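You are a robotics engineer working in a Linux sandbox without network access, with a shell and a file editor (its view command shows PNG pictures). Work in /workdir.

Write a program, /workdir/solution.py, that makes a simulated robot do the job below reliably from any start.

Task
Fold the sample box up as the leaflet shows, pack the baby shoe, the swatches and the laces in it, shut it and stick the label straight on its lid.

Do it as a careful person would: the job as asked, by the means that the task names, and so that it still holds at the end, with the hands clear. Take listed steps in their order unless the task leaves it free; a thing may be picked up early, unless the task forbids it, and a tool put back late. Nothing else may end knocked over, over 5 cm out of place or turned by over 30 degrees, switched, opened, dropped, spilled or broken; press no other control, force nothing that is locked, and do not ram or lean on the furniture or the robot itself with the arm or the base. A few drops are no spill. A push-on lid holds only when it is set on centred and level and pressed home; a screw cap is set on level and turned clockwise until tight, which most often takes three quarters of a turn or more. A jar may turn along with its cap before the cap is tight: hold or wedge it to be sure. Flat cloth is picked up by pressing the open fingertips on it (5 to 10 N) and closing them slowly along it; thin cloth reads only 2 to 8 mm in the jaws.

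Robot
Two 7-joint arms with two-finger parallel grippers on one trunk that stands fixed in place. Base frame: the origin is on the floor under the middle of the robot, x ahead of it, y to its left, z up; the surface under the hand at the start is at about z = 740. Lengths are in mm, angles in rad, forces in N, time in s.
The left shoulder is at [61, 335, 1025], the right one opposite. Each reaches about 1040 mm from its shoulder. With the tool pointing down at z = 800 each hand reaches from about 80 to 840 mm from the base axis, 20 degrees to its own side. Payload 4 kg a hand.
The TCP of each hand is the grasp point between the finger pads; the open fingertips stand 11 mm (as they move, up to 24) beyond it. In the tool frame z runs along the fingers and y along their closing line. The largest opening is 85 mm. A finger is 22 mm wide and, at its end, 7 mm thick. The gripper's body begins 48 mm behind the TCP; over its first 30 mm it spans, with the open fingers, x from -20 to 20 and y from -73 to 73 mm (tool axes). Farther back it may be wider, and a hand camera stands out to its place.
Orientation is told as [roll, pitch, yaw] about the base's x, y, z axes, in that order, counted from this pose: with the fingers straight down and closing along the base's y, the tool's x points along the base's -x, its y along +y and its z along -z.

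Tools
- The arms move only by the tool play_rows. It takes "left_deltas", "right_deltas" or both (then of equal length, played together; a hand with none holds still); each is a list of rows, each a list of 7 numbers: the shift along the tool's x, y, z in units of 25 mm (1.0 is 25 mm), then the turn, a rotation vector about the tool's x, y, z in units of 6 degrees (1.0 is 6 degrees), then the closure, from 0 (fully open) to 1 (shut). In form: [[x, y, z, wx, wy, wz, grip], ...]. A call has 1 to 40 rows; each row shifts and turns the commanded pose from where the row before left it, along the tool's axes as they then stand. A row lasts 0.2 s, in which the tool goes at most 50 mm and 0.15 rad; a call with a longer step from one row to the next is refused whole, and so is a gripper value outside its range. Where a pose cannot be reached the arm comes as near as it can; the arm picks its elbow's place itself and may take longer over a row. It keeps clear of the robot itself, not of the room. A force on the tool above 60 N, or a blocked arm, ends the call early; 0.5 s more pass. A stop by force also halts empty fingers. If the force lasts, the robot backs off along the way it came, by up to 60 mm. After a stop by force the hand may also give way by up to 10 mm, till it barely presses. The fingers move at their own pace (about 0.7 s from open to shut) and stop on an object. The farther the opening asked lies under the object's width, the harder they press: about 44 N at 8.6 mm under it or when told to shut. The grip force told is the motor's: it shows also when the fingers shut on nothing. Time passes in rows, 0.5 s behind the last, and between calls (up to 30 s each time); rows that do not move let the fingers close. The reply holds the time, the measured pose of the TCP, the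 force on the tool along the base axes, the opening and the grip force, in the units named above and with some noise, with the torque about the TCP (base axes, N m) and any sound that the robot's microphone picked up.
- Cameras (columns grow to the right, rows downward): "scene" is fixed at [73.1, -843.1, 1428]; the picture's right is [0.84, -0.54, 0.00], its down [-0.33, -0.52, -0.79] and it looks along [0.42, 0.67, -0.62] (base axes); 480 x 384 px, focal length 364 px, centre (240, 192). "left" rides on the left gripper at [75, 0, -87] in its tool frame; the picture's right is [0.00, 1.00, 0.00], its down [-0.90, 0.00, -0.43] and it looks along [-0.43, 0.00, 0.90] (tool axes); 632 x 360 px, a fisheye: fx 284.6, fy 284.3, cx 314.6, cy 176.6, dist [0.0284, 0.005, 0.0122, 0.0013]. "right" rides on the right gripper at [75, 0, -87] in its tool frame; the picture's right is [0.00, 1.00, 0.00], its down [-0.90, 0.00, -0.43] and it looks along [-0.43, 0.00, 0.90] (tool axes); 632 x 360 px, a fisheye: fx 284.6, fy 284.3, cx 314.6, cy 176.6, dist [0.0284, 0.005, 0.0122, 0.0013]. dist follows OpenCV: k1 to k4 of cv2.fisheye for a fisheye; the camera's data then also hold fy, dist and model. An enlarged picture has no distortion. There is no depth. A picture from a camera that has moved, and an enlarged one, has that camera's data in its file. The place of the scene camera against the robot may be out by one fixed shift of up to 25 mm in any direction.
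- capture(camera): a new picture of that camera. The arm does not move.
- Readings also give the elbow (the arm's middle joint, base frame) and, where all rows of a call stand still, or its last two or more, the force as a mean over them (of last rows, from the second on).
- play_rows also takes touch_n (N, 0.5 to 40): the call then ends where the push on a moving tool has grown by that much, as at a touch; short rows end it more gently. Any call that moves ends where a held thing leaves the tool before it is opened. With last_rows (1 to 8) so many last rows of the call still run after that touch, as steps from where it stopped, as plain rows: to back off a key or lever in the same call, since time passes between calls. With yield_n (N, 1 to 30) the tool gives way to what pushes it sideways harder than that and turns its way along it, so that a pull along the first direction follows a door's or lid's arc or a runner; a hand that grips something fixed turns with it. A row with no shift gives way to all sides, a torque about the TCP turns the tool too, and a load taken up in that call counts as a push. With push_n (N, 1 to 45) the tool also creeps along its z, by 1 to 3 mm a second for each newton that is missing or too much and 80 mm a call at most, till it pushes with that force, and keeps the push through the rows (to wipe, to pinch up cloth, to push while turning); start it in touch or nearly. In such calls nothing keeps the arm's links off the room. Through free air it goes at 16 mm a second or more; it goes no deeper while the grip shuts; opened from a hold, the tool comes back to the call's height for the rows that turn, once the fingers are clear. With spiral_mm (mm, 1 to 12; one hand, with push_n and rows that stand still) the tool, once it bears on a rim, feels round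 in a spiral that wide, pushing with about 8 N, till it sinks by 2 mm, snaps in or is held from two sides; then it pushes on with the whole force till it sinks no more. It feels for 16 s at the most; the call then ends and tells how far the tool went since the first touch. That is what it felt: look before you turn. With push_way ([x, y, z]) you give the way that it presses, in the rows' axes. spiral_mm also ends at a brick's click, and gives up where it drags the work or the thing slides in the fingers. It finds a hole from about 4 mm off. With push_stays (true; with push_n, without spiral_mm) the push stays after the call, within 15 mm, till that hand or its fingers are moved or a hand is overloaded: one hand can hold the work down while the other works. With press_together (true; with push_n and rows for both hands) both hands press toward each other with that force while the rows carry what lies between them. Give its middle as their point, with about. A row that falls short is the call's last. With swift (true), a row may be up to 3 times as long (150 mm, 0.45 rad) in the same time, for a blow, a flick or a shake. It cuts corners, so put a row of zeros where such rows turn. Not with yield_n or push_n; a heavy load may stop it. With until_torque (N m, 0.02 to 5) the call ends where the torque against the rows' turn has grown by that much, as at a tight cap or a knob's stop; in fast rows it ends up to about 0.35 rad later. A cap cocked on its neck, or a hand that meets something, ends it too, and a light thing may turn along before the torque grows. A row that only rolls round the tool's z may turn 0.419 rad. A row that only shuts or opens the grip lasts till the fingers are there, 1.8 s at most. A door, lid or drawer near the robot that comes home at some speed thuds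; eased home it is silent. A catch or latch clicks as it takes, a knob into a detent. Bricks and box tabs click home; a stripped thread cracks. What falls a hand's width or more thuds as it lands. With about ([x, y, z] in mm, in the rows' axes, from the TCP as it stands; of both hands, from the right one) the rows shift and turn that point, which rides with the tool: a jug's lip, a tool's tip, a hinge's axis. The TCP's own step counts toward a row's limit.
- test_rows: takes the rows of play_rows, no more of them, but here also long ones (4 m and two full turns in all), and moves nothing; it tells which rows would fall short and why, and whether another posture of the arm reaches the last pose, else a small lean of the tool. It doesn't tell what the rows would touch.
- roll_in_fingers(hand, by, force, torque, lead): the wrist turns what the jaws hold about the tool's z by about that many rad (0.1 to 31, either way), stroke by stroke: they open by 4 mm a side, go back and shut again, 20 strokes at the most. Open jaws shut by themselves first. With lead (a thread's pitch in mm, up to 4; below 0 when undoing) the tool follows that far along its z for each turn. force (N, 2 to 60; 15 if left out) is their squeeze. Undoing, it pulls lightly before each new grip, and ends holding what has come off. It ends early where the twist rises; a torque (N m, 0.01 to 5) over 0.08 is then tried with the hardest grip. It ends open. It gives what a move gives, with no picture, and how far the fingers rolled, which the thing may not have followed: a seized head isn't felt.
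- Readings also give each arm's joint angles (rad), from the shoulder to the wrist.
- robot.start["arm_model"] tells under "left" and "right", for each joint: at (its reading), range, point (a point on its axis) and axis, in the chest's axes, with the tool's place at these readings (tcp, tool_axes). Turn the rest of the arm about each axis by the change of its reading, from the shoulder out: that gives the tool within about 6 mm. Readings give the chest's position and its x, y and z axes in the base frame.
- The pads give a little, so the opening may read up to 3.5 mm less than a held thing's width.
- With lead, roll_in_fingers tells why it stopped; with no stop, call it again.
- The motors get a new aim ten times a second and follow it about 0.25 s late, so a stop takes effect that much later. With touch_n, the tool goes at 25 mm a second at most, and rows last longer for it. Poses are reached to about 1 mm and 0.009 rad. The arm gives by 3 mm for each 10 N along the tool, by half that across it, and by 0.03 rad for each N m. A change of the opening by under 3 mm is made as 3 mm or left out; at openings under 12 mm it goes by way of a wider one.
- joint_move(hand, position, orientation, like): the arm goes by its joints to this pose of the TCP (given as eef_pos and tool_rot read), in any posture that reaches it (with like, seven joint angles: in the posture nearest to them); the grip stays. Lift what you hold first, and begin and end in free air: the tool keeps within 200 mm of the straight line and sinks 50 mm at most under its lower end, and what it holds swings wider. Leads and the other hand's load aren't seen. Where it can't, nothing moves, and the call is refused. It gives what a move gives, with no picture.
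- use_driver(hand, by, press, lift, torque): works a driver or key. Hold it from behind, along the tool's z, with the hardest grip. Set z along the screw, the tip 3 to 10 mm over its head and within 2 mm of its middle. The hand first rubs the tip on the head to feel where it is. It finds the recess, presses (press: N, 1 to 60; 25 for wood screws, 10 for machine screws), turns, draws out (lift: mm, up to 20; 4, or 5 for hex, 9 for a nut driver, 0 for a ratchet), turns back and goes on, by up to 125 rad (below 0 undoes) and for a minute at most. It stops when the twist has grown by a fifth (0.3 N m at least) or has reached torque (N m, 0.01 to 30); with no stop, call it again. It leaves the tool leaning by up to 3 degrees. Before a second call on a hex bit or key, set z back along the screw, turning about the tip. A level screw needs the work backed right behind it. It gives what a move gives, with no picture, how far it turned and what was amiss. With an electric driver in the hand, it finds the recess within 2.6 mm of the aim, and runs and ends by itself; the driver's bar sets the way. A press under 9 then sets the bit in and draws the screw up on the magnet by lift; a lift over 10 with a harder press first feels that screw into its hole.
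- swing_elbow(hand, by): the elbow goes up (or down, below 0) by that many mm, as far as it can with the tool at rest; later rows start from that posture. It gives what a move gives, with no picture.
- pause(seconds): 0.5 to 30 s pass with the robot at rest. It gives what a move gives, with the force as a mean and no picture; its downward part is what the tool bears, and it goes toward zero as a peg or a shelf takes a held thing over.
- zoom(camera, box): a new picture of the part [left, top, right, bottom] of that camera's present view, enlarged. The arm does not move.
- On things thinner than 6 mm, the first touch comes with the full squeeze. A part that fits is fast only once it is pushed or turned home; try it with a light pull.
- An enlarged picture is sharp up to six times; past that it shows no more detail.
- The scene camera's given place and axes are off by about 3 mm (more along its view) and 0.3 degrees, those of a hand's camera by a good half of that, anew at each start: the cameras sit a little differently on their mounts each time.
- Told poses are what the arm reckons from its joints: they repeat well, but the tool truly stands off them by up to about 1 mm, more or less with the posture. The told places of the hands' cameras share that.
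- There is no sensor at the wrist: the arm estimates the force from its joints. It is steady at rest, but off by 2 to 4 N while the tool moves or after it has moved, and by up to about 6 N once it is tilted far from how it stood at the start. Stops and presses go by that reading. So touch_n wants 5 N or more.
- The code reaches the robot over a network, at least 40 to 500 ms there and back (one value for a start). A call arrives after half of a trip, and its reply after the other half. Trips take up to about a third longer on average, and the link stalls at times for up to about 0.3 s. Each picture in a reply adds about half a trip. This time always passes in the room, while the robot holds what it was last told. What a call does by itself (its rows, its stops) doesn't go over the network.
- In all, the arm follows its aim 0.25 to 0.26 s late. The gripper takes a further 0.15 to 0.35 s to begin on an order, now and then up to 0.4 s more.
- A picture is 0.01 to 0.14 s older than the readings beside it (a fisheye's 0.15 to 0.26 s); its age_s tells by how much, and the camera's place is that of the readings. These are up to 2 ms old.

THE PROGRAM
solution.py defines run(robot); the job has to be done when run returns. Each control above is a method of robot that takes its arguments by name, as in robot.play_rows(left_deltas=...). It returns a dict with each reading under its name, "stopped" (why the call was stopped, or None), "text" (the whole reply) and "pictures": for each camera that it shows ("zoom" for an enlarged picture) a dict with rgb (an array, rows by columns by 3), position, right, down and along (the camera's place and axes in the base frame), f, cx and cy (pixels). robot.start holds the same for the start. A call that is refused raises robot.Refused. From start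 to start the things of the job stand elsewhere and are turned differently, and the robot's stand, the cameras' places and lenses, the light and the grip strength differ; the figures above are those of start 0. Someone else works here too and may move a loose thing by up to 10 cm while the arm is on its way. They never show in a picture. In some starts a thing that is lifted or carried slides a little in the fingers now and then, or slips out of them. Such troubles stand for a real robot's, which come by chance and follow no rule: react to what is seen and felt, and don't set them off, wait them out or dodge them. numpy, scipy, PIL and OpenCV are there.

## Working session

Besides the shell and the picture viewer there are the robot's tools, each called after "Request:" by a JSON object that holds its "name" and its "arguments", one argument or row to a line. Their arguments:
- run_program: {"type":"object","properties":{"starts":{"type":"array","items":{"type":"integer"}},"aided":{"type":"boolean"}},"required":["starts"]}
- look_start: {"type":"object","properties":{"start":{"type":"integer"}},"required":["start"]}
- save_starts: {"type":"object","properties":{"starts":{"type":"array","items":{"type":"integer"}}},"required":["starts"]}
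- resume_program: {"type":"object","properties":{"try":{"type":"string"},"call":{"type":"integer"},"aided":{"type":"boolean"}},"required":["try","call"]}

Start 0 reads:
t: 0.0
left_eef_pos: [452.8, 79.7, 1031.0]
left_tool_rot: [0.0, 0.0, 0.0]
left_wrist_force: [0.0, 0.0, 0.0]
left_ft_torque: [0.0, 0.0, 0.0]
left_gripper_width: 85.1
left_finger_force: 0.0
left_joint angles: [0.264, 0.433, -0.466, 1.403, 0.195, 1.351, 2.405]
left_elbow: [229.0, 291.0, 1408.1]
right_eef_pos: [473.2, -408.5, 1047.4]
right_tool_rot: [-0.002, -0.002, 0.002]
right_wrist_force: [0.0, 0.0, 0.0]
right_ft_torque: [0.0, 0.0, 0.0]
right_gripper_width: 85.1
right_finger_force: 0.0
right_joint angles: [0.593, 0.422, 1.168, 1.557, -0.391, 1.421, -2.539]
right_elbow: [212.9, -238.2, 1406.0]
chest position: [-0.1, -0.0, 1024.6]
chest axes: [[1.0, 0.0004, 0.0], [-0.0004, 1.0, 0.0], [0.0, 0.0, 1.0]]
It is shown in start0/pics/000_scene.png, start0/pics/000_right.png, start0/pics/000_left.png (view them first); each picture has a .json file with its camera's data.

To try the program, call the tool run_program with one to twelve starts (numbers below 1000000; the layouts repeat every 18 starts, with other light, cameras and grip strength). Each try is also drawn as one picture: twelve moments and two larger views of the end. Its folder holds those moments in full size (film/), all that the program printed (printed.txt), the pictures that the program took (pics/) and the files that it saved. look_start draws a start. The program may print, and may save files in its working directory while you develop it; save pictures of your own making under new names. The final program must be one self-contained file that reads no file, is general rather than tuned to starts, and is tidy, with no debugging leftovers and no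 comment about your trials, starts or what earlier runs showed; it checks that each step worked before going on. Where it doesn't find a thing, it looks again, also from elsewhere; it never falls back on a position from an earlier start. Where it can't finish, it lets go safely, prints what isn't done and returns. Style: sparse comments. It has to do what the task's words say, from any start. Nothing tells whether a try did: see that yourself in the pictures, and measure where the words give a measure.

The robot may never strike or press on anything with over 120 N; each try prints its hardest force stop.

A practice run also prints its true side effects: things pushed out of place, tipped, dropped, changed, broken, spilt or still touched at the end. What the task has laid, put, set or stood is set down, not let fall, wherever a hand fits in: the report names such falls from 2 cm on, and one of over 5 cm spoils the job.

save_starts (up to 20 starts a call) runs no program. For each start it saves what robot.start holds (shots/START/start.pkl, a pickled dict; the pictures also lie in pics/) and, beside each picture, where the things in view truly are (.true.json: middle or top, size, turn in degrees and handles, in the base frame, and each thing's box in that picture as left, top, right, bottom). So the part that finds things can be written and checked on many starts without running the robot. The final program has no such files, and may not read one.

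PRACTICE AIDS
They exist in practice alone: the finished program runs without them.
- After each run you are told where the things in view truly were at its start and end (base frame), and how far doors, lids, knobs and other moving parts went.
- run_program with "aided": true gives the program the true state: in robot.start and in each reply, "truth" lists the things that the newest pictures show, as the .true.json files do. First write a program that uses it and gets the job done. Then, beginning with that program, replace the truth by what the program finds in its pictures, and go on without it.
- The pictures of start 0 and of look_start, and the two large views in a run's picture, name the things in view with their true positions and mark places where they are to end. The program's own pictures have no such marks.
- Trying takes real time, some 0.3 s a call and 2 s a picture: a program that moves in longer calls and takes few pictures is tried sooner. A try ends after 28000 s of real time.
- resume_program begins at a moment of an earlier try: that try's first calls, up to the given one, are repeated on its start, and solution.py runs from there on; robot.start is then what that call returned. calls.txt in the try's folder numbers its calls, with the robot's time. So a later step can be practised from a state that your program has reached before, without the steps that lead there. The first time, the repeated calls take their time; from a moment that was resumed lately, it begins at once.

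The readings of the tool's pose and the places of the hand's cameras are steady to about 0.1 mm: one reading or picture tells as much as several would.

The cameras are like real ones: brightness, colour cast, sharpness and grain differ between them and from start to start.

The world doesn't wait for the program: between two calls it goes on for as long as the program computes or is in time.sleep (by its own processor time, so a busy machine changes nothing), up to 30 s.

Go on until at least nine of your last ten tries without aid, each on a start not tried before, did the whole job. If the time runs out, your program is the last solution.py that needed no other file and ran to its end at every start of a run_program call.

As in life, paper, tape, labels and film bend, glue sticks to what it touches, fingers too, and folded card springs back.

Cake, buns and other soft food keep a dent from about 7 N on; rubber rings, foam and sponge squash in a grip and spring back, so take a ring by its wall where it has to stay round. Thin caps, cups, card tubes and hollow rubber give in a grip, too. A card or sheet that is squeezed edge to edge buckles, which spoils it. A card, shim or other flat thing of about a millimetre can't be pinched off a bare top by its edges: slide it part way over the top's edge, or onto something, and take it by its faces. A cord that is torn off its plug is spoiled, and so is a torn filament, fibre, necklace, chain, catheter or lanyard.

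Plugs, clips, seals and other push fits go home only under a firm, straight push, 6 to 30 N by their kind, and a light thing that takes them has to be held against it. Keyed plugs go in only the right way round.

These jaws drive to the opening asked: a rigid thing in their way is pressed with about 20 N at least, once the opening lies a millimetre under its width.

```bash
cd /workdir; ls -laR . | head -50; cat start0/pics/*.json; nproc; free -g
```

```text
.:
total 16
drwxr-xr-x  4 agent agent 4096 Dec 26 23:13 .
drwxr-xr-x 22 root  root  4096 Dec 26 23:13 ..
drwxr-xr-x  2 agent agent 4096 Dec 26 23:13 pics
drwxr-xr-x  3 agent agent 4096 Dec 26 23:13 start0

./pics:
total 8
drwxr-xr-x 2 agent agent 4096 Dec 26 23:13 .
drwxr-xr-x 4 agent agent 4096 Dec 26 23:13 ..

./start0:
total 12
drwxr-xr-x 3 agent agent 4096 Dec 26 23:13 .
drwxr-xr-x 4 agent agent 4096 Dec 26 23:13 ..
drwxr-xr-x 2 agent agent 4096 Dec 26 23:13 pics

./start0/pics:
total 948
drwxr-xr-x 2 agent agent   4096 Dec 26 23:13 .
drwxr-xr-x 3 agent agent   4096 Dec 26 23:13 ..
-rw-r--r-- 1 agent agent    264 Jan  1  1970 000_left.json
-rw-r--r-- 1 agent agent 359862 Jan  1  1970 000_left.png
-rw-r--r-- 1 agent agent    270 Jan  1  1970 000_right.json
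-rw-r--r-- 1 agent agent 298615 Jan  1  1970 000_right.png
-rw-r--r-- 1 agent agent    194 Jan  1  1970 000_scene.json
-rw-r--r-- 1 agent agent 289225 Jan  1  1970 000_scene.png
{"position": [377.5, 79.3, 1117.1], "right": [-0.0003, 1.0, -0.0004], "down": [0.9028, 0.0004, 0.43], "along": [0.43, -0.0003, -0.9028], "f": 284.6, "cx": 314.6, "cy": 176.6, "fy": 284.3, "dist": [0.0284, 0.005, 0.0122, 0.0013], "model": "fisheye", "age_s": 0.174}{"position": [397.6, -407.5, 1133.9], "right": [-0.0009, 1.0, -0.0016], "down": [0.9022, 0.0015, 0.4313], "along": [0.4313, -0.0011, -0.9022], "f": 284.6, "cx": 314.6, "cy": 176.6, "fy": 284.3, "dist": [0.0284, 0.005, 0.0122, 0.0013], "model": "fisheye", "age_s": 0.189}{"position": [73.1, -843.1, 1428.0], "right": [0.8439, -0.5365, 0.0], "down": [-0.3303, -0.5195, -0.7881], "along": [0.4228, 0.665, -0.6156], "f": 363.9, "cx": 240.0, "cy": 192.0, "age_s": 0.11}2
               total        used        free      shared  buff/cache   available
Mem:               3           0           3           0           0           3
Swap:              0           0           0
```

View /workdir/start0/pics/000_scene.png

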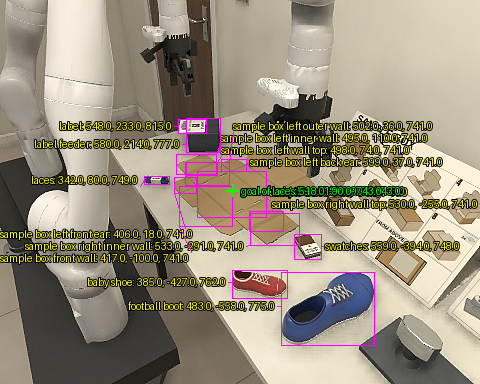

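View /workdir/start0/pics/000_right.png

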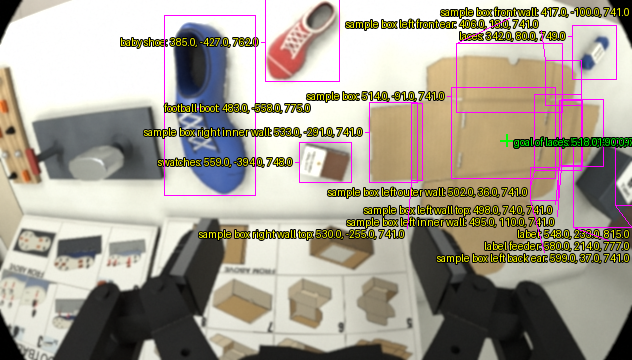

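View /workdir/start0/pics/000_left.png

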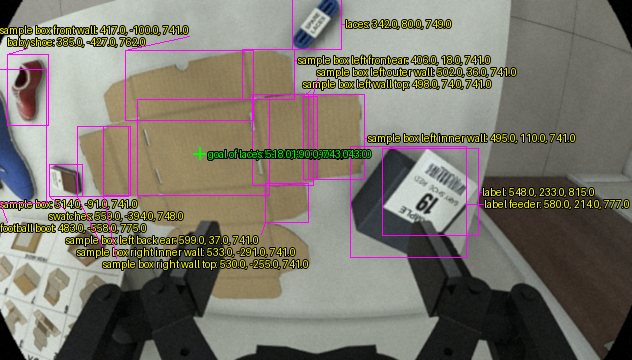

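Request:
{"name": "save_starts", "arguments": {
  "starts": [0,1,2,3,4,5,6,7,8,9,10,11,12,13,14,15,16,17]
}}

```text
shots/0: start.pkl, pics/000_scene.true.json, pics/000_right.true.json, pics/000_left.true.json
shots/1: start.pkl, pics/000_scene.true.json, pics/000_right.true.json, pics/000_left.true.json
shots/2: start.pkl, pics/000_scene.true.json, pics/000_right.true.json, pics/000_left.true.json
shots/3: start.pkl, pics/000_scene.true.json, pics/000_right.true.json, pics/000_left.true.json
shots/4: start.pkl, pics/000_scene.true.json, pics/000_right.true.json, pics/000_left.true.json
shots/5: start.pkl, pics/000_scene.true.json, pics/000_right.true.json, pics/000_left.true.json
shots/6: start.pkl, pics/000_scene.true.json, pics/000_right.true.json, pics/000_left.true.json
shots/7: start.pkl, pics/000_scene.true.json, pics/000_right.true.json, pics/000_left.true.json
shots/8: start.pkl, pics/000_scene.true.json, pics/000_right.true.json, pics/000_left.true.json
shots/9: start.pkl, pics/000_scene.true.json, pics/000_right.true.json, pics/000_left.true.json
shots/10: start.pkl, pics/000_scene.true.json, pics/000_right.true.json, pics/000_left.true.json
shots/11: start.pkl, pics/000_scene.true.json, pics/000_right.true.json, pics/000_left.true.json
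shots/12: start.pkl, pics/000_scene.true.json, pics/000_right.true.json, pics/000_left.true.json
shots/13: start.pkl, pics/000_scene.true.json, pics/000_right.true.json, pics/000_left.true.json
shots/14: start.pkl, pics/000_scene.true.json, pics/000_right.true.json, pics/000_left.true.json
shots/15: start.pkl, pics/000_scene.true.json, pics/000_right.true.json, pics/000_left.true.json
shots/16: start.pkl, pics/000_scene.true.json, pics/000_right.true.json, pics/000_left.true.json
shots/17: start.pkl, pics/000_scene.true.json, pics/000_right.true.json, pics/000_left.true.json
```

```bash
cd /workdir; ls -R shots/0; for c in scene right left; do python3 -c "
import json
d=json.load(open('shots/0/pics/000_$c.true.json'))
print(type(d))
if isinstance(d,dict):
    for k,v in d.items():
        if isinstance(v,list):
            print(k)
            for x in v: print('   ',x)
        else: print(k,v)
else:
    for x in d: print(x)
"; done; python3 -c "
import pickle
d=pickle.load(open('shots/0/start.pkl','rb'))
for k,v in d.items():
    if k!='pictures': print(k,v)
    else:
        for c,p in v.items(): print(c,{a:(b if a!='rgb' else b.shape) for a,b in p.items()})
"; python3 --version; pip list 2>/dev/null
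```

```text
shots/0:
pics
start.pkl

shots/0/pics:
000_left.json
000_left.png
000_left.true.json
000_right.json
000_right.png
000_right.true.json
000_scene.json
000_scene.png
000_scene.true.json
<class 'dict'>
time_s 0.0
things
    {'name': 'sample box', 'centre': [514.0, -91.0, 741.0], 'size': [186.0, 128.0, 3.0], 'yaw': -85.0, 'tilt': 0, 'foot_top_z': [740.0, 743.0], 'box': [197, 171, 266, 217]}
    {'name': 'baby shoe', 'centre': [385.0, -427.0, 762.0], 'size': [51.0, 125.0, 44.0], 'yaw': -132.0, 'tilt': 0, 'foot_top_z': [740.0, 784.0], 'box': [232, 270, 287, 298]}
    {'name': 'sample box inside', 'top': [518.0, -90.0, 743.0], 'size': [142.0, 101.0], 'yaw': -85.0}
    {'name': 'swatches', 'centre': [559.0, -394.0, 748.0], 'size': [42.0, 66.0, 17.0], 'yaw': 166.0, 'tilt': 0, 'foot_top_z': [740.0, 757.0], 'box': [294, 234, 321, 259]}
    {'name': 'laces', 'centre': [342.0, 80.0, 749.0], 'size': [76.0, 23.0, 18.0], 'yaw': 142.0, 'tilt': 0, 'foot_top_z': [740.0, 757.0], 'box': [144, 176, 169, 184]}
    {'name': 'label', 'centre': [548.0, 233.0, 815.0], 'size': [100.0, 92.0, 0.0], 'yaw': -120.0, 'tilt': 0, 'foot_top_z': [814.0, 816.0], 'box': [178, 119, 206, 133]}
    {'name': 'sample box left wall top', 'centre': [498.0, 74.0, 741.0], 'moves': 'turns', 'axis': [1.0, 0.1, 0.0], 'pivot': [498.0, 70.0, 741.0], 'now': 0.0, 'shut_open': [90.0, 0.0], 'box': [186, 162, 217, 175]}
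    {'name': 'sample box left inner wall', 'centre': [495.0, 110.0, 741.0], 'handles': [[492.0, 136.0, 741.0]], 'moves': 'turns', 'axis': [1.0, 0.1, 0.0], 'pivot': [498.0, 77.0, 741.0], 'now': 0.0, 'shut_open': [90.0, 0.0], 'box': [176, 154, 216, 174]}
    {'name': 'sample box left outer wall', 'centre': [502.0, 36.0, 741.0], 'moves': 'turns', 'axis': [1.0, 0.1, 0.0], 'pivot': [505.0, 2.0, 741.0], 'now': 0.0, 'shut_open': [90.0, 0.0], 'box': [185, 162, 229, 185]}
    {'name': 'sample box left front ear', 'centre': [406.0, 18.0, 741.0], 'handles': [[408.0, 42.0, 741.0]], 'moves': 'turns', 'axis': [1.0, 0.1, 0.0], 'pivot': [407.0, -11.0, 741.0], 'now': -0.0, 'shut_open': [90.0, 0.0], 'box': [174, 177, 196, 193]}
    {'name': 'label feeder', 'centre': [580.0, 214.0, 777.0], 'size': [120.0, 118.0, 75.0], 'yaw': -120.0, 'tilt': 0, 'foot_top_z': [740.0, 815.0], 'box': [186, 118, 220, 152]}
    {'name': 'football boot', 'centre': [483.0, -558.0, 775.0], 'size': [97.0, 255.0, 70.0], 'yaw': 90.0, 'tilt': 180, 'foot_top_z': [740.0, 810.0], 'box': [281, 272, 374, 345]}
    {'name': 'sample box left back ear', 'centre': [599.0, 37.0, 741.0], 'handles': [[593.0, 60.0, 741.0]], 'moves': 'turns', 'axis': [1.0, 0.1, 0.0], 'pivot': [604.0, 8.0, 741.0], 'now': 0.0, 'shut_open': [90.0, 0.0], 'box': [221, 159, 246, 171]}
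    {'name': 'sample box right inner wall', 'centre': [533.0, -291.0, 741.0], 'handles': [[536.0, -317.0, 741.0]], 'moves': 'turns', 'axis': [-1.0, -0.1, 0.0], 'pivot': [530.0, -258.0, 741.0], 'now': 0.0, 'shut_open': [90.0, 0.0], 'box': [250, 213, 299, 245]}
    {'name': 'sample box front wall', 'centre': [417.0, -100.0, 741.0], 'moves': 'turns', 'axis': [-0.1, 1.0, 0.0], 'pivot': [450.0, -97.0, 741.0], 'now': 0.0, 'shut_open': [90.0, 0.0], 'box': [179, 186, 232, 226]}
    {'name': 'sample box right wall top', 'centre': [530.0, -255.0, 741.0], 'moves': 'turns', 'axis': [-1.0, -0.1, 0.0], 'pivot': [529.0, -251.0, 741.0], 'now': 0.0, 'shut_open': [90.0, 0.0], 'box': [249, 211, 283, 231]}
<class 'dict'>
time_s 0.0
things
    {'name': 'sample box', 'centre': [514.0, -91.0, 741.0], 'size': [186.0, 128.0, 3.0], 'yaw': -85.0, 'tilt': 0, 'foot_top_z': [740.0, 743.0], 'box': [451, 87, 555, 178]}
    {'name': 'baby shoe', 'centre': [385.0, -427.0, 762.0], 'size': [51.0, 125.0, 44.0], 'yaw': -132.0, 'tilt': 0, 'foot_top_z': [740.0, 784.0], 'box': [265, -1, 339, 81]}
    {'name': 'sample box inside', 'top': [518.0, -90.0, 743.0], 'size': [142.0, 101.0], 'yaw': -85.0}
    {'name': 'swatches', 'centre': [559.0, -394.0, 748.0], 'size': [42.0, 66.0, 17.0], 'yaw': 166.0, 'tilt': 0, 'foot_top_z': [740.0, 757.0], 'box': [299, 142, 351, 182]}
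    {'name': 'laces', 'centre': [342.0, 80.0, 749.0], 'size': [76.0, 23.0, 18.0], 'yaw': 142.0, 'tilt': 0, 'foot_top_z': [740.0, 757.0], 'box': [572, 25, 616, 79]}
    {'name': 'label', 'centre': [548.0, 233.0, 815.0], 'size': [100.0, 92.0, 0.0], 'yaw': -120.0, 'tilt': 0, 'foot_top_z': [814.0, 816.0], 'box': [615, 142, 652, 205]}
    {'name': 'sample box left wall top', 'centre': [498.0, 74.0, 741.0], 'moves': 'turns', 'axis': [1.0, 0.1, 0.0], 'pivot': [498.0, 70.0, 741.0], 'now': 0.0, 'shut_open': [90.0, 0.0], 'box': [559, 100, 582, 165]}
    {'name': 'sample box left inner wall', 'centre': [495.0, 110.0, 741.0], 'handles': [[492.0, 136.0, 741.0]], 'moves': 'turns', 'axis': [1.0, 0.1, 0.0], 'pivot': [498.0, 77.0, 741.0], 'now': 0.0, 'shut_open': [90.0, 0.0], 'box': [561, 99, 603, 166]}
    {'name': 'sample box left outer wall', 'centre': [502.0, 36.0, 741.0], 'moves': 'turns', 'axis': [1.0, 0.1, 0.0], 'pivot': [505.0, 2.0, 741.0], 'now': 0.0, 'shut_open': [90.0, 0.0], 'box': [534, 94, 581, 170]}
    {'name': 'sample box left front ear', 'centre': [406.0, 18.0, 741.0], 'handles': [[408.0, 42.0, 741.0]], 'moves': 'turns', 'axis': [1.0, 0.1, 0.0], 'pivot': [407.0, -11.0, 741.0], 'now': -0.0, 'shut_open': [90.0, 0.0], 'box': [545, 60, 581, 105]}
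    {'name': 'label feeder', 'centre': [580.0, 214.0, 777.0], 'size': [120.0, 118.0, 75.0], 'yaw': -120.0, 'tilt': 0, 'foot_top_z': [740.0, 815.0], 'box': [573, 141, 644, 227]}
    {'name': 'football boot', 'centre': [483.0, -558.0, 775.0], 'size': [97.0, 255.0, 70.0], 'yaw': 90.0, 'tilt': 180, 'foot_top_z': [740.0, 810.0], 'box': [164, 15, 255, 195]}
    {'name': 'sample box left back ear', 'centre': [599.0, 37.0, 741.0], 'handles': [[593.0, 60.0, 741.0]], 'moves': 'turns', 'axis': [1.0, 0.1, 0.0], 'pivot': [604.0, 8.0, 741.0], 'now': 0.0, 'shut_open': [90.0, 0.0], 'box': [530, 167, 558, 200]}
    {'name': 'sample box right inner wall', 'centre': [533.0, -291.0, 741.0], 'handles': [[536.0, -317.0, 741.0]], 'moves': 'turns', 'axis': [-1.0, -0.1, 0.0], 'pivot': [530.0, -258.0, 741.0], 'now': 0.0, 'shut_open': [90.0, 0.0], 'box': [369, 102, 417, 182]}
    {'name': 'sample box front wall', 'centre': [417.0, -100.0, 741.0], 'moves': 'turns', 'axis': [-0.1, 1.0, 0.0], 'pivot': [450.0, -97.0, 741.0], 'now': 0.0, 'shut_open': [90.0, 0.0], 'box': [456, 43, 562, 112]}
    {'name': 'sample box right wall top', 'centre': [530.0, -255.0, 741.0], 'moves': 'turns', 'axis': [-1.0, -0.1, 0.0], 'pivot': [529.0, -251.0, 741.0], 'now': 0.0, 'shut_open': [90.0, 0.0], 'box': [411, 103, 422, 180]}
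<class 'dict'>
time_s 0.0
things
    {'name': 'sample box', 'centre': [514.0, -91.0, 741.0], 'size': [186.0, 128.0, 3.0], 'yaw': -85.0, 'tilt': 0, 'foot_top_z': [740.0, 743.0], 'box': [137, 99, 269, 195]}
    {'name': 'baby shoe', 'centre': [385.0, -427.0, 762.0], 'size': [51.0, 125.0, 44.0], 'yaw': -132.0, 'tilt': 0, 'foot_top_z': [740.0, 784.0], 'box': [7, 54, 48, 125]}
    {'name': 'sample box inside', 'top': [518.0, -90.0, 743.0], 'size': [142.0, 101.0], 'yaw': -85.0}
    {'name': 'swatches', 'centre': [559.0, -394.0, 748.0], 'size': [42.0, 66.0, 17.0], 'yaw': 166.0, 'tilt': 0, 'foot_top_z': [740.0, 757.0], 'box': [49, 164, 82, 196]}
    {'name': 'laces', 'centre': [342.0, 80.0, 749.0], 'size': [76.0, 23.0, 18.0], 'yaw': 142.0, 'tilt': 0, 'foot_top_z': [740.0, 757.0], 'box': [292, -3, 341, 49]}
    {'name': 'label', 'centre': [548.0, 233.0, 815.0], 'size': [100.0, 92.0, 0.0], 'yaw': -120.0, 'tilt': 0, 'foot_top_z': [814.0, 816.0], 'box': [382, 148, 478, 235]}
    {'name': 'sample box left wall top', 'centre': [498.0, 74.0, 741.0], 'moves': 'turns', 'axis': [1.0, 0.1, 0.0], 'pivot': [498.0, 70.0, 741.0], 'now': 0.0, 'shut_open': [90.0, 0.0], 'box': [303, 96, 317, 179]}
    {'name': 'sample box left inner wall', 'centre': [495.0, 110.0, 741.0], 'handles': [[492.0, 136.0, 741.0]], 'moves': 'turns', 'axis': [1.0, 0.1, 0.0], 'pivot': [498.0, 77.0, 741.0], 'now': 0.0, 'shut_open': [90.0, 0.0], 'box': [308, 94, 364, 179]}
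    {'name': 'sample box left outer wall', 'centre': [502.0, 36.0, 741.0], 'moves': 'turns', 'axis': [1.0, 0.1, 0.0], 'pivot': [505.0, 2.0, 741.0], 'now': 0.0, 'shut_open': [90.0, 0.0], 'box': [252, 94, 313, 185]}
    {'name': 'sample box left front ear', 'centre': [406.0, 18.0, 741.0], 'handles': [[408.0, 42.0, 741.0]], 'moves': 'turns', 'axis': [1.0, 0.1, 0.0], 'pivot': [407.0, -11.0, 741.0], 'now': -0.0, 'shut_open': [90.0, 0.0], 'box': [242, 49, 294, 99]}
    {'name': 'label feeder', 'centre': [580.0, 214.0, 777.0], 'size': [120.0, 118.0, 75.0], 'yaw': -120.0, 'tilt': 0, 'foot_top_z': [740.0, 815.0], 'box': [350, 146, 466, 257]}
    {'name': 'football boot', 'centre': [483.0, -558.0, 775.0], 'size': [97.0, 255.0, 70.0], 'yaw': 90.0, 'tilt': 180, 'foot_top_z': [740.0, 810.0], 'box': [-32, 69, 46, 203]}
    {'name': 'sample box left back ear', 'centre': [599.0, 37.0, 741.0], 'handles': [[593.0, 60.0, 741.0]], 'moves': 'turns', 'axis': [1.0, 0.1, 0.0], 'pivot': [604.0, 8.0, 741.0], 'now': 0.0, 'shut_open': [90.0, 0.0], 'box': [265, 183, 308, 222]}
    {'name': 'sample box right inner wall', 'centre': [533.0, -291.0, 741.0], 'handles': [[536.0, -317.0, 741.0]], 'moves': 'turns', 'axis': [-1.0, -0.1, 0.0], 'pivot': [530.0, -258.0, 741.0], 'now': 0.0, 'shut_open': [90.0, 0.0], 'box': [77, 126, 128, 196]}
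    {'name': 'sample box front wall', 'centre': [417.0, -100.0, 741.0], 'moves': 'turns', 'axis': [-0.1, 1.0, 0.0], 'pivot': [450.0, -97.0, 741.0], 'now': 0.0, 'shut_open': [90.0, 0.0], 'box': [125, 50, 253, 120]}
    {'name': 'sample box right wall top', 'centre': [530.0, -255.0, 741.0], 'moves': 'turns', 'axis': [-1.0, -0.1, 0.0], 'pivot': [529.0, -251.0, 741.0], 'now': 0.0, 'shut_open': [90.0, 0.0], 'box': [103, 126, 130, 195]}
stopped None
text t: 0.0
left_eef_pos: [452.8, 79.7, 1031.0]
left_tool_rot: [0.0, 0.0, 0.0]
left_wrist_force: [0.0, 0.0, 0.0]
left_ft_torque: [0.0, 0.0, 0.0]
left_gripper_width: 85.1
left_finger_force: 0.0
left_joint angles: [0.264, 0.433, -0.466, 1.403, 0.195, 1.351, 2.405]
left_elbow: [229.0, 291.0, 1408.1]
right_eef_pos: [473.2, -408.5, 1047.4]
right_tool_rot: [-0.002, -0.002, 0.002]
right_wrist_force: [0.0, 0.0, 0.0]
right_ft_torque: [0.0, 0.0, 0.0]
right_gripper_width: 85.1
right_finger_force: 0.0
right_joint angles: [0.593, 0.422, 1.168, 1.557, -0.391, 1.421, -2.539]
right_elbow: [212.9, -238.2, 1406.0]
chest position: [-0.1, -0.0, 1024.6]
chest axes: [[1.0, 0.0004, 0.0], [-0.0004, 1.0, 0.0], [0.0, 0.0, 1.0]]
t 0.0
left_eef_pos [452.8, 79.7, 1031.0]
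left_tool_rot [0.0, 0.0, 0.0]
left_wrist_force [0.0, 0.0, 0.0]
left_ft_torque [0.0, 0.0, 0.0]
left_gripper_width 85.1
left_finger_force 0.0
left_joint angles [0.264, 0.433, -0.466, 1.403, 0.195, 1.351, 2.405]
left_elbow [229.0, 291.0, 1408.1]
right_eef_pos [473.2, -408.5, 1047.4]
right_tool_rot [-0.002, -0.002, 0.002]
right_wrist_force [0.0, 0.0, 0.0]
right_ft_torque [0.0, 0.0, 0.0]
right_gripper_width 85.1
right_finger_force 0.0
right_joint angles [0.593, 0.422, 1.168, 1.557, -0.391, 1.421, -2.539]
right_elbow [212.9, -238.2, 1406.0]
chest position [-0.1, -0.0, 1024.6]
chest axes [[1.0, 0.0004, 0.0], [-0.0004, 1.0, 0.0], [0.0, 0.0, 1.0]]
scene {'position': array([  73.1, -843.1, 1428. ]), 'right': array([ 0.8439, -0.5365,  0.    ]), 'down': array([-0.3303, -0.5195, -0.7881]), 'along': array([ 0.4228,  0.665 , -0.6156]), 'f': 363.9, 'cx': 240.0, 'cy': 192.0, 'age_s': 0.11, 'rgb': (384, 480, 3)}
right {'position': array([ 397.6, -407.5, 1133.9]), 'right': array([-9.0e-04,  1.0e+00, -1.6e-03]), 'down': array([0.9022, 0.0015, 0.4313]), 'along': array([ 0.4313, -0.0011, -0.9022]), 'f': 284.6, 'cx': 314.6, 'cy': 176.6, 'fy': 284.3, 'dist': array([0.0284, 0.005 , 0.0122, 0.0013]), 'model': 'fisheye', 'age_s': 0.189, 'rgb': (360, 632, 3)}
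left {'position': array([ 377.5,   79.3, 1117.1]), 'right': array([-3.e-04,  1.e+00, -4.e-04]), 'down': array([9.028e-01, 4.000e-04, 4.300e-01]), 'along': array([ 4.300e-01, -3.000e-04, -9.028e-01]), 'f': 284.6, 'cx': 314.6, 'cy': 176.6, 'fy': 284.3, 'dist': array([0.0284, 0.005 , 0.0122, 0.0013]), 'model': 'fisheye', 'age_s': 0.174, 'rgb': (360, 632, 3)}
arm_model {'left': {'at': [0.26372, 0.43319, -0.4667, 1.40307, 0.1946, 1.35123, 2.40594], 'range': [[-3.05433, 3.05433], [-2.19911, 2.19911], [-3.05433, 3.05433], [0.03491, 2.53073], [-3.05433, 3.05433], [-2.04204, 2.04204], [-3.05433, 3.05433]], 'point': [[60.0, 330.0, -128.4], [61.4, 335.2, 0.0], [148.3, 318.3, 190.9], [229.6, 290.5, 383.1], [376.4, 149.2, 338.8], [452.9, 79.7, 315.7], [452.8, 79.6, 148.3]], 'axis': [[0.0, 0.0, -1.0], [0.2606, 0.9654, 0.0], [0.4053, -0.1094, 0.9076], [0.627, 0.7558, -0.1889], [0.7236, -0.6548, -0.2182], [0.671, 0.7415, -0.0001], [-0.0003, 0.0002, -1.0]], 'slides': [False, False, False, False, False, False, False], 'tcp': [452.7, 79.6, 6.2], 'tool_axes': [[-1.0, -0.0002, 0.0003], [-0.0002, 1.0, 0.0002], [-0.0003, 0.0002, -1.0]]}, 'right': {'at': [0.59376, 0.42307, 1.16745, 1.55718, -0.39165, 1.42, -2.54015], 'range': [[-3.05433, 3.05433], [-2.19911, 2.19911], [-3.05433, 3.05433], [0.03491, 2.53073], [-3.05433, 3.05433], [-2.04204, 2.04204], [-3.05433, 3.05433]], 'point': [[60.0, -330.0, -128.4], [63.0, -334.5, 0.0], [138.2, -291.4, 191.8], [212.8, -238.0, 381.3], [385.8, -349.5, 347.9], [472.3, -408.5, 332.1], [472.6, -408.6, 164.6]], 'axis': [[0.0, 0.0, 1.0], [-0.5595, 0.8288, 0.0], [-0.3403, -0.2297, -0.9118], [0.4756, 0.7945, -0.3776], [-0.8157, 0.559, 0.1487], [0.5652, 0.8249, -0.0002], [-0.0012, 0.0011, 1.0]], 'slides': [False, False, False, False, False, False, False], 'tcp': [472.8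, -408.7, 22.6], 'tool_axes': [[-1.0, -0.0008, -0.0012], [-0.0008, 1.0, -0.0011], [0.0012, -0.0011, -1.0]]}}
Python 3.13.15
```

```bash
cd /workdir; python3 -c "
import json,glob
for s in range(18):
    T={}
    for c in ['scene','right','left']:
        d=json.load(open(f'shots/{s}/pics/000_{c}.true.json'))
        for t in d['things']: T[t['name']]=t
    print('--- start',s)
    for n,t in T.items():
        if 'size' in t: print('  ',n,t.get('centre',t.get('top')),t['size'],t['yaw'],t.get('tilt'))
import pickle
for s in range(18):
    d=pickle.load(open(f'shots/{s}/start.pkl','rb'))
    print(s,d['left_eef_pos'],d['right_eef_pos'],d['chest position'],d['chest axes'][0],d['pictures']['scene']['position'],d['pictures']['scene']['f'],d['pictures']['left']['f'],d['pictures']['left']['rgb'].shape)
"; python3 -c "
import numpy,scipy,PIL,cv2
print(numpy.__version__,scipy.__version__,PIL.__version__,cv2.__version__)
try:
    import matplotlib; print(matplotlib.__version__)
except Exception as e: print(e)
try:
    import mujoco; print(mujoco.__version__)
except Exception as e: print(e)
"
```

```text
--- start 0
   sample box [514.0, -91.0, 741.0] [186.0, 128.0, 3.0] -85.0 0
   baby shoe [385.0, -427.0, 762.0] [51.0, 125.0, 44.0] -132.0 0
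   sample box inside [518.0, -90.0, 743.0] [142.0, 101.0] -85.0 None
   swatches [559.0, -394.0, 748.0] [42.0, 66.0, 17.0] 166.0 0
   laces [342.0, 80.0, 749.0] [76.0, 23.0, 18.0] 142.0 0
   label [548.0, 233.0, 815.0] [100.0, 92.0, 0.0] -120.0 0
   label feeder [580.0, 214.0, 777.0] [120.0, 118.0, 75.0] -120.0 0
   football boot [483.0, -558.0, 775.0] [97.0, 255.0, 70.0] 90.0 180
--- start 1
   sample box [467.0, 71.0, 741.0] [186.0, 128.0, 3.0] -92.0 0
   baby shoe [435.0, -240.0, 762.0] [51.0, 125.0, 44.0] 10.0 0
   sample box inside [471.0, 71.0, 743.0] [142.0, 101.0] -92.0 None
   swatches [554.0, -245.0, 748.0] [42.0, 66.0, 17.0] -8.0 0
   laces [346.0, 261.0, 749.0] [76.0, 23.0, 18.0] 169.0 0
   label [607.0, 314.0, 815.0] [100.0, 92.0, 0.0] -95.0 0
   label feeder [644.0, 311.0, 777.0] [120.0, 118.0, 75.0] -95.0 0
--- start 2
   sample box [400.0, 37.0, 741.0] [186.0, 128.0, 3.0] -74.0 0
   baby shoe [383.0, -278.0, 762.0] [51.0, 125.0, 44.0] -141.0 0
   sample box inside [404.0, 38.0, 743.0] [142.0, 101.0] -74.0 None
   swatches [564.0, -266.0, 748.0] [42.0, 66.0, 17.0] -74.0 0
   laces [315.0, 320.0, 749.0] [76.0, 23.0, 18.0] -136.0 0
   label [536.0, 310.0, 815.0] [100.0, 92.0, 0.0] -62.0 0
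   label feeder [569.0, 327.0, 777.0] [120.0, 118.0, 75.0] -62.0 0
--- start 3
   sample box [384.0, -5.0, 741.0] [186.0, 128.0, 3.0] -86.0 0
   baby shoe [252.0, -309.0, 762.0] [51.0, 125.0, 44.0] 159.0 0
   sample box inside [388.0, -5.0, 743.0] [142.0, 101.0] -86.0 None
   swatches [540.0, -271.0, 748.0] [42.0, 66.0, 17.0] 115.0 0
   laces [423.0, 364.0, 749.0] [76.0, 23.0, 18.0] 156.0 0
   label [555.0, 222.0, 815.0] [100.0, 92.0, 0.0] -67.0 0
   label feeder [589.0, 236.0, 777.0] [120.0, 118.0, 75.0] -67.0 0
--- start 4
   sample box [404.0, -1.0, 741.0] [186.0, 128.0, 3.0] -58.0 0
   baby shoe [358.0, -312.0, 762.0] [51.0, 125.0, 44.0] -43.0 0
   sample box inside [407.0, 1.0, 743.0] [142.0, 101.0] -58.0 None
   swatches [500.0, -305.0, 748.0] [42.0, 66.0, 17.0] -75.0 0
   laces [352.0, 358.0, 749.0] [76.0, 23.0, 18.0] 72.0 0
   label [502.0, 319.0, 815.0] [100.0, 92.0, 0.0] -71.0 0
   label feeder [537.0, 331.0, 777.0] [120.0, 118.0, 75.0] -71.0 0
   leaflet [734.0, -362.0, 873.0] [420.0, 193.0, 265.0] -92.0 0
--- start 5
   sample box [510.0, 13.0, 741.0] [186.0, 128.0, 3.0] -109.0 0
   baby shoe [478.0, -330.0, 762.0] [51.0, 125.0, 44.0] 98.0 0
   sample box inside [514.0, 12.0, 743.0] [142.0, 101.0] -109.0 None
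   swatches [622.0, -310.0, 748.0] [42.0, 66.0, 17.0] -54.0 0
   laces [457.0, 311.0, 749.0] [76.0, 23.0, 18.0] 53.0 0
   label [546.0, 346.0, 815.0] [100.0, 92.0, 0.0] -74.0 0
   football boot [583.0, -458.0, 775.0] [97.0, 255.0, 70.0] 90.0 180
--- start 6
   sample box [490.0, -49.0, 741.0] [186.0, 128.0, 3.0] -69.0 0
   baby shoe [459.0, -343.0, 762.0] [51.0, 125.0, 44.0] 76.0 0
   sample box inside [493.0, -48.0, 743.0] [142.0, 101.0] -69.0 None
   swatches [716.0, -307.0, 748.0] [42.0, 66.0, 17.0] 154.0 0
   laces [569.0, 400.0, 749.0] [76.0, 23.0, 18.0] 6.0 0
   label [738.0, 260.0, 815.0] [100.0, 92.0, 0.0] -95.0 0
--- start 7
   sample box [369.0, -43.0, 741.0] [186.0, 128.0, 3.0] -75.0 0
   baby shoe [396.0, -361.0, 762.0] [51.0, 125.0, 44.0] -121.0 0
   sample box inside [372.0, -42.0, 743.0] [142.0, 101.0] -75.0 None
   swatches [576.0, -399.0, 748.0] [42.0, 66.0, 17.0] -3.0 0
   laces [376.0, 272.0, 749.0] [76.0, 23.0, 18.0] 129.0 0
   label [565.0, 297.0, 815.0] [100.0, 92.0, 0.0] -123.0 0
   label feeder [596.0, 277.0, 777.0] [120.0, 118.0, 75.0] -123.0 0
   leaflet [739.0, -425.0, 873.0] [420.0, 193.0, 265.0] -90.0 0
--- start 8
   sample box [387.0, -6.0, 741.0] [186.0, 128.0, 3.0] -94.0 0
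   baby shoe [378.0, -318.0, 762.0] [51.0, 125.0, 44.0] -71.0 0
   sample box inside [391.0, -6.0, 743.0] [142.0, 101.0] -94.0 None
   swatches [501.0, -303.0, 748.0] [42.0, 66.0, 17.0] -14.0 0
   laces [342.0, 334.0, 749.0] [76.0, 23.0, 18.0] 126.0 0
   label [545.0, 301.0, 815.0] [100.0, 92.0, 0.0] -74.0 0
   football boot [483.0, -458.0, 775.0] [97.0, 255.0, 70.0] 90.0 180
   leaflet [742.0, -367.0, 873.0] [420.0, 193.0, 265.0] -91.0 0
--- start 9
   sample box [373.0, 96.0, 741.0] [186.0, 128.0, 3.0] -96.0 0
   baby shoe [266.0, -158.0, 762.0] [51.0, 125.0, 44.0] 166.0 0
   sample box inside [377.0, 95.0, 743.0] [142.0, 101.0] -96.0 None
   swatches [583.0, -207.0, 748.0] [42.0, 66.0, 17.0] -103.0 0
   laces [298.0, 326.0, 749.0] [76.0, 23.0, 18.0] 101.0 0
   label [454.0, 423.0, 815.0] [100.0, 92.0, 0.0] -95.0 0
   label feeder [491.0, 420.0, 777.0] [120.0, 118.0, 75.0] -95.0 0
--- start 10
   sample box [495.0, 68.0, 741.0] [186.0, 128.0, 3.0] -116.0 0
   baby shoe [697.0, -179.0, 762.0] [51.0, 125.0, 44.0] 101.0 0
   sample box inside [498.0, 67.0, 743.0] [142.0, 101.0] -116.0 None
   swatches [521.0, -162.0, 748.0] [42.0, 66.0, 17.0] 102.0 0
   laces [463.0, 332.0, 749.0] [76.0, 23.0, 18.0] -10.0 0
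   label [657.0, 386.0, 815.0] [100.0, 92.0, 0.0] -115.0 0
--- start 11
   sample box [408.0, -93.0, 741.0] [186.0, 128.0, 3.0] -79.0 0
   baby shoe [317.0, -336.0, 762.0] [51.0, 125.0, 44.0] -110.0 0
   sample box inside [412.0, -92.0, 743.0] [142.0, 101.0] -79.0 None
   swatches [517.0, -373.0, 748.0] [42.0, 66.0, 17.0] -156.0 0
   laces [287.0, 176.0, 749.0] [76.0, 23.0, 18.0] -23.0 0
   label [417.0, 296.0, 815.0] [100.0, 92.0, 0.0] -69.0 0
--- start 12
   sample box [532.0, 60.0, 741.0] [186.0, 128.0, 3.0] -81.0 0
   baby shoe [625.0, -255.0, 762.0] [51.0, 125.0, 44.0] -11.0 0
   sample box inside [536.0, 60.0, 743.0] [142.0, 101.0] -81.0 None
   swatches [333.0, -173.0, 748.0] [42.0, 66.0, 17.0] 163.0 0
   laces [340.0, 398.0, 749.0] [76.0, 23.0, 18.0] -23.0 0
   label [623.0, 323.0, 815.0] [100.0, 92.0, 0.0] -94.0 0
   label feeder [660.0, 321.0, 777.0] [120.0, 118.0, 75.0] -94.0 0
--- start 13
   sample box [376.0, -65.0, 741.0] [186.0, 128.0, 3.0] -94.0 0
   baby shoe [333.0, -393.0, 762.0] [51.0, 125.0, 44.0] 62.0 0
   sample box inside [380.0, -65.0, 743.0] [142.0, 101.0] -94.0 None
   swatches [458.0, -433.0, 748.0] [42.0, 66.0, 17.0] 109.0 0
   laces [290.0, 190.0, 749.0] [76.0, 23.0, 18.0] 91.0 0
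   label [482.0, 255.0, 815.0] [100.0, 92.0, 0.0] -123.0 0
   label feeder [513.0, 234.0, 777.0] [120.0, 118.0, 75.0] -123.0 0
   leaflet [739.0, -459.0, 873.0] [420.0, 193.0, 265.0] -90.0 0
--- start 14
   sample box [499.0, 31.0, 741.0] [186.0, 128.0, 3.0] -87.0 0
   baby shoe [430.0, -272.0, 762.0] [51.0, 125.0, 44.0] 92.0 0
   sample box inside [503.0, 31.0, 743.0] [142.0, 101.0] -87.0 None
   swatches [657.0, -300.0, 748.0] [42.0, 66.0, 17.0] 6.0 0
   laces [415.0, 345.0, 749.0] [76.0, 23.0, 18.0] -164.0 0
   label [535.0, 404.0, 815.0] [100.0, 92.0, 0.0] -80.0 0
   label feeder [571.0, 410.0, 777.0] [120.0, 118.0, 75.0] -80.0 0
--- start 15
   sample box [467.0, 13.0, 741.0] [186.0, 128.0, 3.0] -80.0 0
   baby shoe [415.0, -290.0, 762.0] [51.0, 125.0, 44.0] -107.0 0
   sample box inside [471.0, 14.0, 743.0] [142.0, 101.0] -80.0 None
   swatches [553.0, -280.0, 748.0] [42.0, 66.0, 17.0] 145.0 0
   laces [466.0, 316.0, 749.0] [76.0, 23.0, 18.0] 51.0 0
   label [586.0, 327.0, 815.0] [100.0, 92.0, 0.0] -86.0 0
   label feeder [623.0, 330.0, 777.0] [120.0, 118.0, 75.0] -86.0 0
--- start 16
   sample box [439.0, 88.0, 741.0] [186.0, 128.0, 3.0] -99.0 0
   baby shoe [424.0, -257.0, 762.0] [51.0, 125.0, 44.0] 57.0 0
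   sample box inside [443.0, 87.0, 743.0] [142.0, 101.0] -99.0 None
   swatches [594.0, -205.0, 748.0] [42.0, 66.0, 17.0] -57.0 0
   laces [503.0, 417.0, 749.0] [76.0, 23.0, 18.0] -94.0 0
   label [643.0, 293.0, 815.0] [100.0, 92.0, 0.0] -97.0 0
   label feeder [679.0, 289.0, 777.0] [120.0, 118.0, 75.0] -97.0 0
--- start 17
   sample box [431.0, -32.0, 741.0] [186.0, 128.0, 3.0] -104.0 0
   baby shoe [469.0, -397.0, 762.0] [51.0, 125.0, 44.0] -71.0 0
   sample box inside [434.0, -33.0, 743.0] [142.0, 101.0] -104.0 None
   swatches [608.0, -370.0, 748.0] [42.0, 66.0, 17.0] 114.0 0
   laces [359.0, 310.0, 749.0] [76.0, 23.0, 18.0] -166.0 0
   label [589.0, 220.0, 815.0] [100.0, 92.0, 0.0] -106.0 0
   leaflet [779.0, -409.0, 873.0] [420.0, 193.0, 265.0] -86.0 0
   football boot [483.0, -508.0, 775.0] [97.0, 255.0, 70.0] 90.0 180
0 [452.8, 79.7, 1031.0] [473.2, -408.5, 1047.4] [-0.1, -0.0, 1024.6] [1.0, 0.0004, 0.0] [  73.1 -843.1 1428. ] 363.9 284.6 (360, 632, 3)
1 [475.4, 263.4, 1044.1] [514.9, -174.8, 991.1] [0.0, -0.0, 1024.7] [1.0, 0.0004, 0.0] [-148.9 -846.5 2267.6] 527.5 284.6 (360, 632, 3)
2 [501.4, 208.0, 976.6] [420.0, -187.4, 1073.5] [-0.1, -0.1, 1025.0] [1.0, 0.0004, 0.0] [  34.3 -770.3 1459.7] 527.5 284.6 (360, 632, 3)
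3 [435.8, 147.3, 1054.0] [482.4, -250.2, 1046.2] [0.0, 0.1, 1025.0] [1.0, 0.0004, 0.0] [ -538.1 -1026.6  2054.3] 527.5 284.6 (360, 632, 3)
4 [484.2, 247.1, 1060.7] [507.6, -193.5, 996.1] [-0.0, -0.1, 1024.7] [1.0, 0.0, 0.0] [ 235.9 -845.2 1418.3] 527.5 284.6 (360, 632, 3)
5 [428.1, 168.2, 1080.5] [526.7, -241.4, 978.6] [0.1, 0.0, 1024.8] [1.0, 0.0, 0.0] [  91.3 -973.1 2319.5] 527.5 284.6 (360, 632, 3)
6 [487.0, 240.8, 1015.2] [494.0, -227.1, 998.1] [-0.0, 0.1, 1024.7] [1.0, 0.0004, 0.0] [ 315.1 -745.3 1588.9] 431.0 284.6 (360, 632, 3)
7 [511.5, 184.8, 1047.2] [520.5, -246.6, 1003.6] [-0.0, 0.0, 1024.7] [1.0, 0.0, 0.0] [-218.9 -766.7 1865.8] 501.5 284.6 (360, 632, 3)
8 [430.0, 164.0, 1067.8] [480.0, -255.3, 997.0] [-0.1, 0.0, 1024.8] [1.0, 0.0, 0.0] [  120.  -1121.6  1621.5] 527.5 284.6 (360, 632, 3)
9 [481.7, 401.4, 1024.4] [374.3, -36.6, 1037.0] [-0.2, -0.2, 1024.8] [1.0, 0.0, 0.0] [ 182.7 -788.  1421.3] 394.0 284.6 (360, 632, 3)
10 [440.2, 319.2, 1057.4] [447.0, -107.8, 1035.6] [0.0, -0.0, 1024.9] [1.0, 0.0, 0.0] [ 254.5 -792.8 1424.8] 433.1 284.6 (360, 632, 3)
11 [452.7, 79.1, 1052.3] [467.9, -276.8, 1041.3] [0.0, 0.2, 1024.7] [1.0, 0.0004, 0.0] [ 168.5 -893.7 1402.3] 409.3 284.6 (360, 632, 3)
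12 [542.3, 314.9, 993.0] [531.5, -113.4, 1026.2] [0.1, -0.0, 1024.8] [1.0, 0.0, 0.0] [  213.9 -1258.2  1406.6] 527.5 284.6 (360, 632, 3)
13 [441.5, 127.9, 1063.3] [507.6, -347.9, 1037.5] [-0.1, 0.1, 1024.8] [1.0, 0.0004, 0.0] [ 280.9 -900.  1532.5] 390.7 284.6 (360, 632, 3)
14 [525.4, 269.0, 979.9] [516.6, -168.0, 995.0] [-0.1, -0.0, 1024.7] [1.0, 0.0004, 0.0] [  141.2 -1105.2  1557.5] 527.5 284.6 (360, 632, 3)
15 [494.2, 226.6, 1019.5] [492.3, -229.2, 976.3] [0.1, -0.0, 1024.8] [1.0, 0.0004, 0.0] [ 260.4 -778.3 1465. ] 447.5 284.6 (360, 632, 3)
16 [533.8, 327.9, 989.2] [523.7, -145.7, 1005.2] [-0.1, 0.1, 1024.8] [1.0, 0.0, 0.0] [-143.  -648.5 1867.3] 515.6 284.6 (360, 632, 3)
17 [444.8, 116.3, 1054.9] [556.4, -288.9, 981.3] [-0.1, -0.0, 1024.8] [1.0, 0.0, 0.0] [  217.9 -1175.3  1657.7] 527.5 284.6 (360, 632, 3)
2.3.5 1.16.1 12.3.0 4.12.0
No module named 'matplotlib'
3.10.0
```

```bash
cd /workdir; mkdir -p tmp; python3 -c "
from PIL import Image
W=Image.new('RGB',(480*3,384*3))
for k in range(2):
  for i in range(9):
    W.paste(Image.open(f'shots/{i+9*k}/pics/000_scene.png'),(480*(i%3),384*(i//3)))
  W.save(f'tmp/scenes{k}.png')
"
```

```text
(no output)
```

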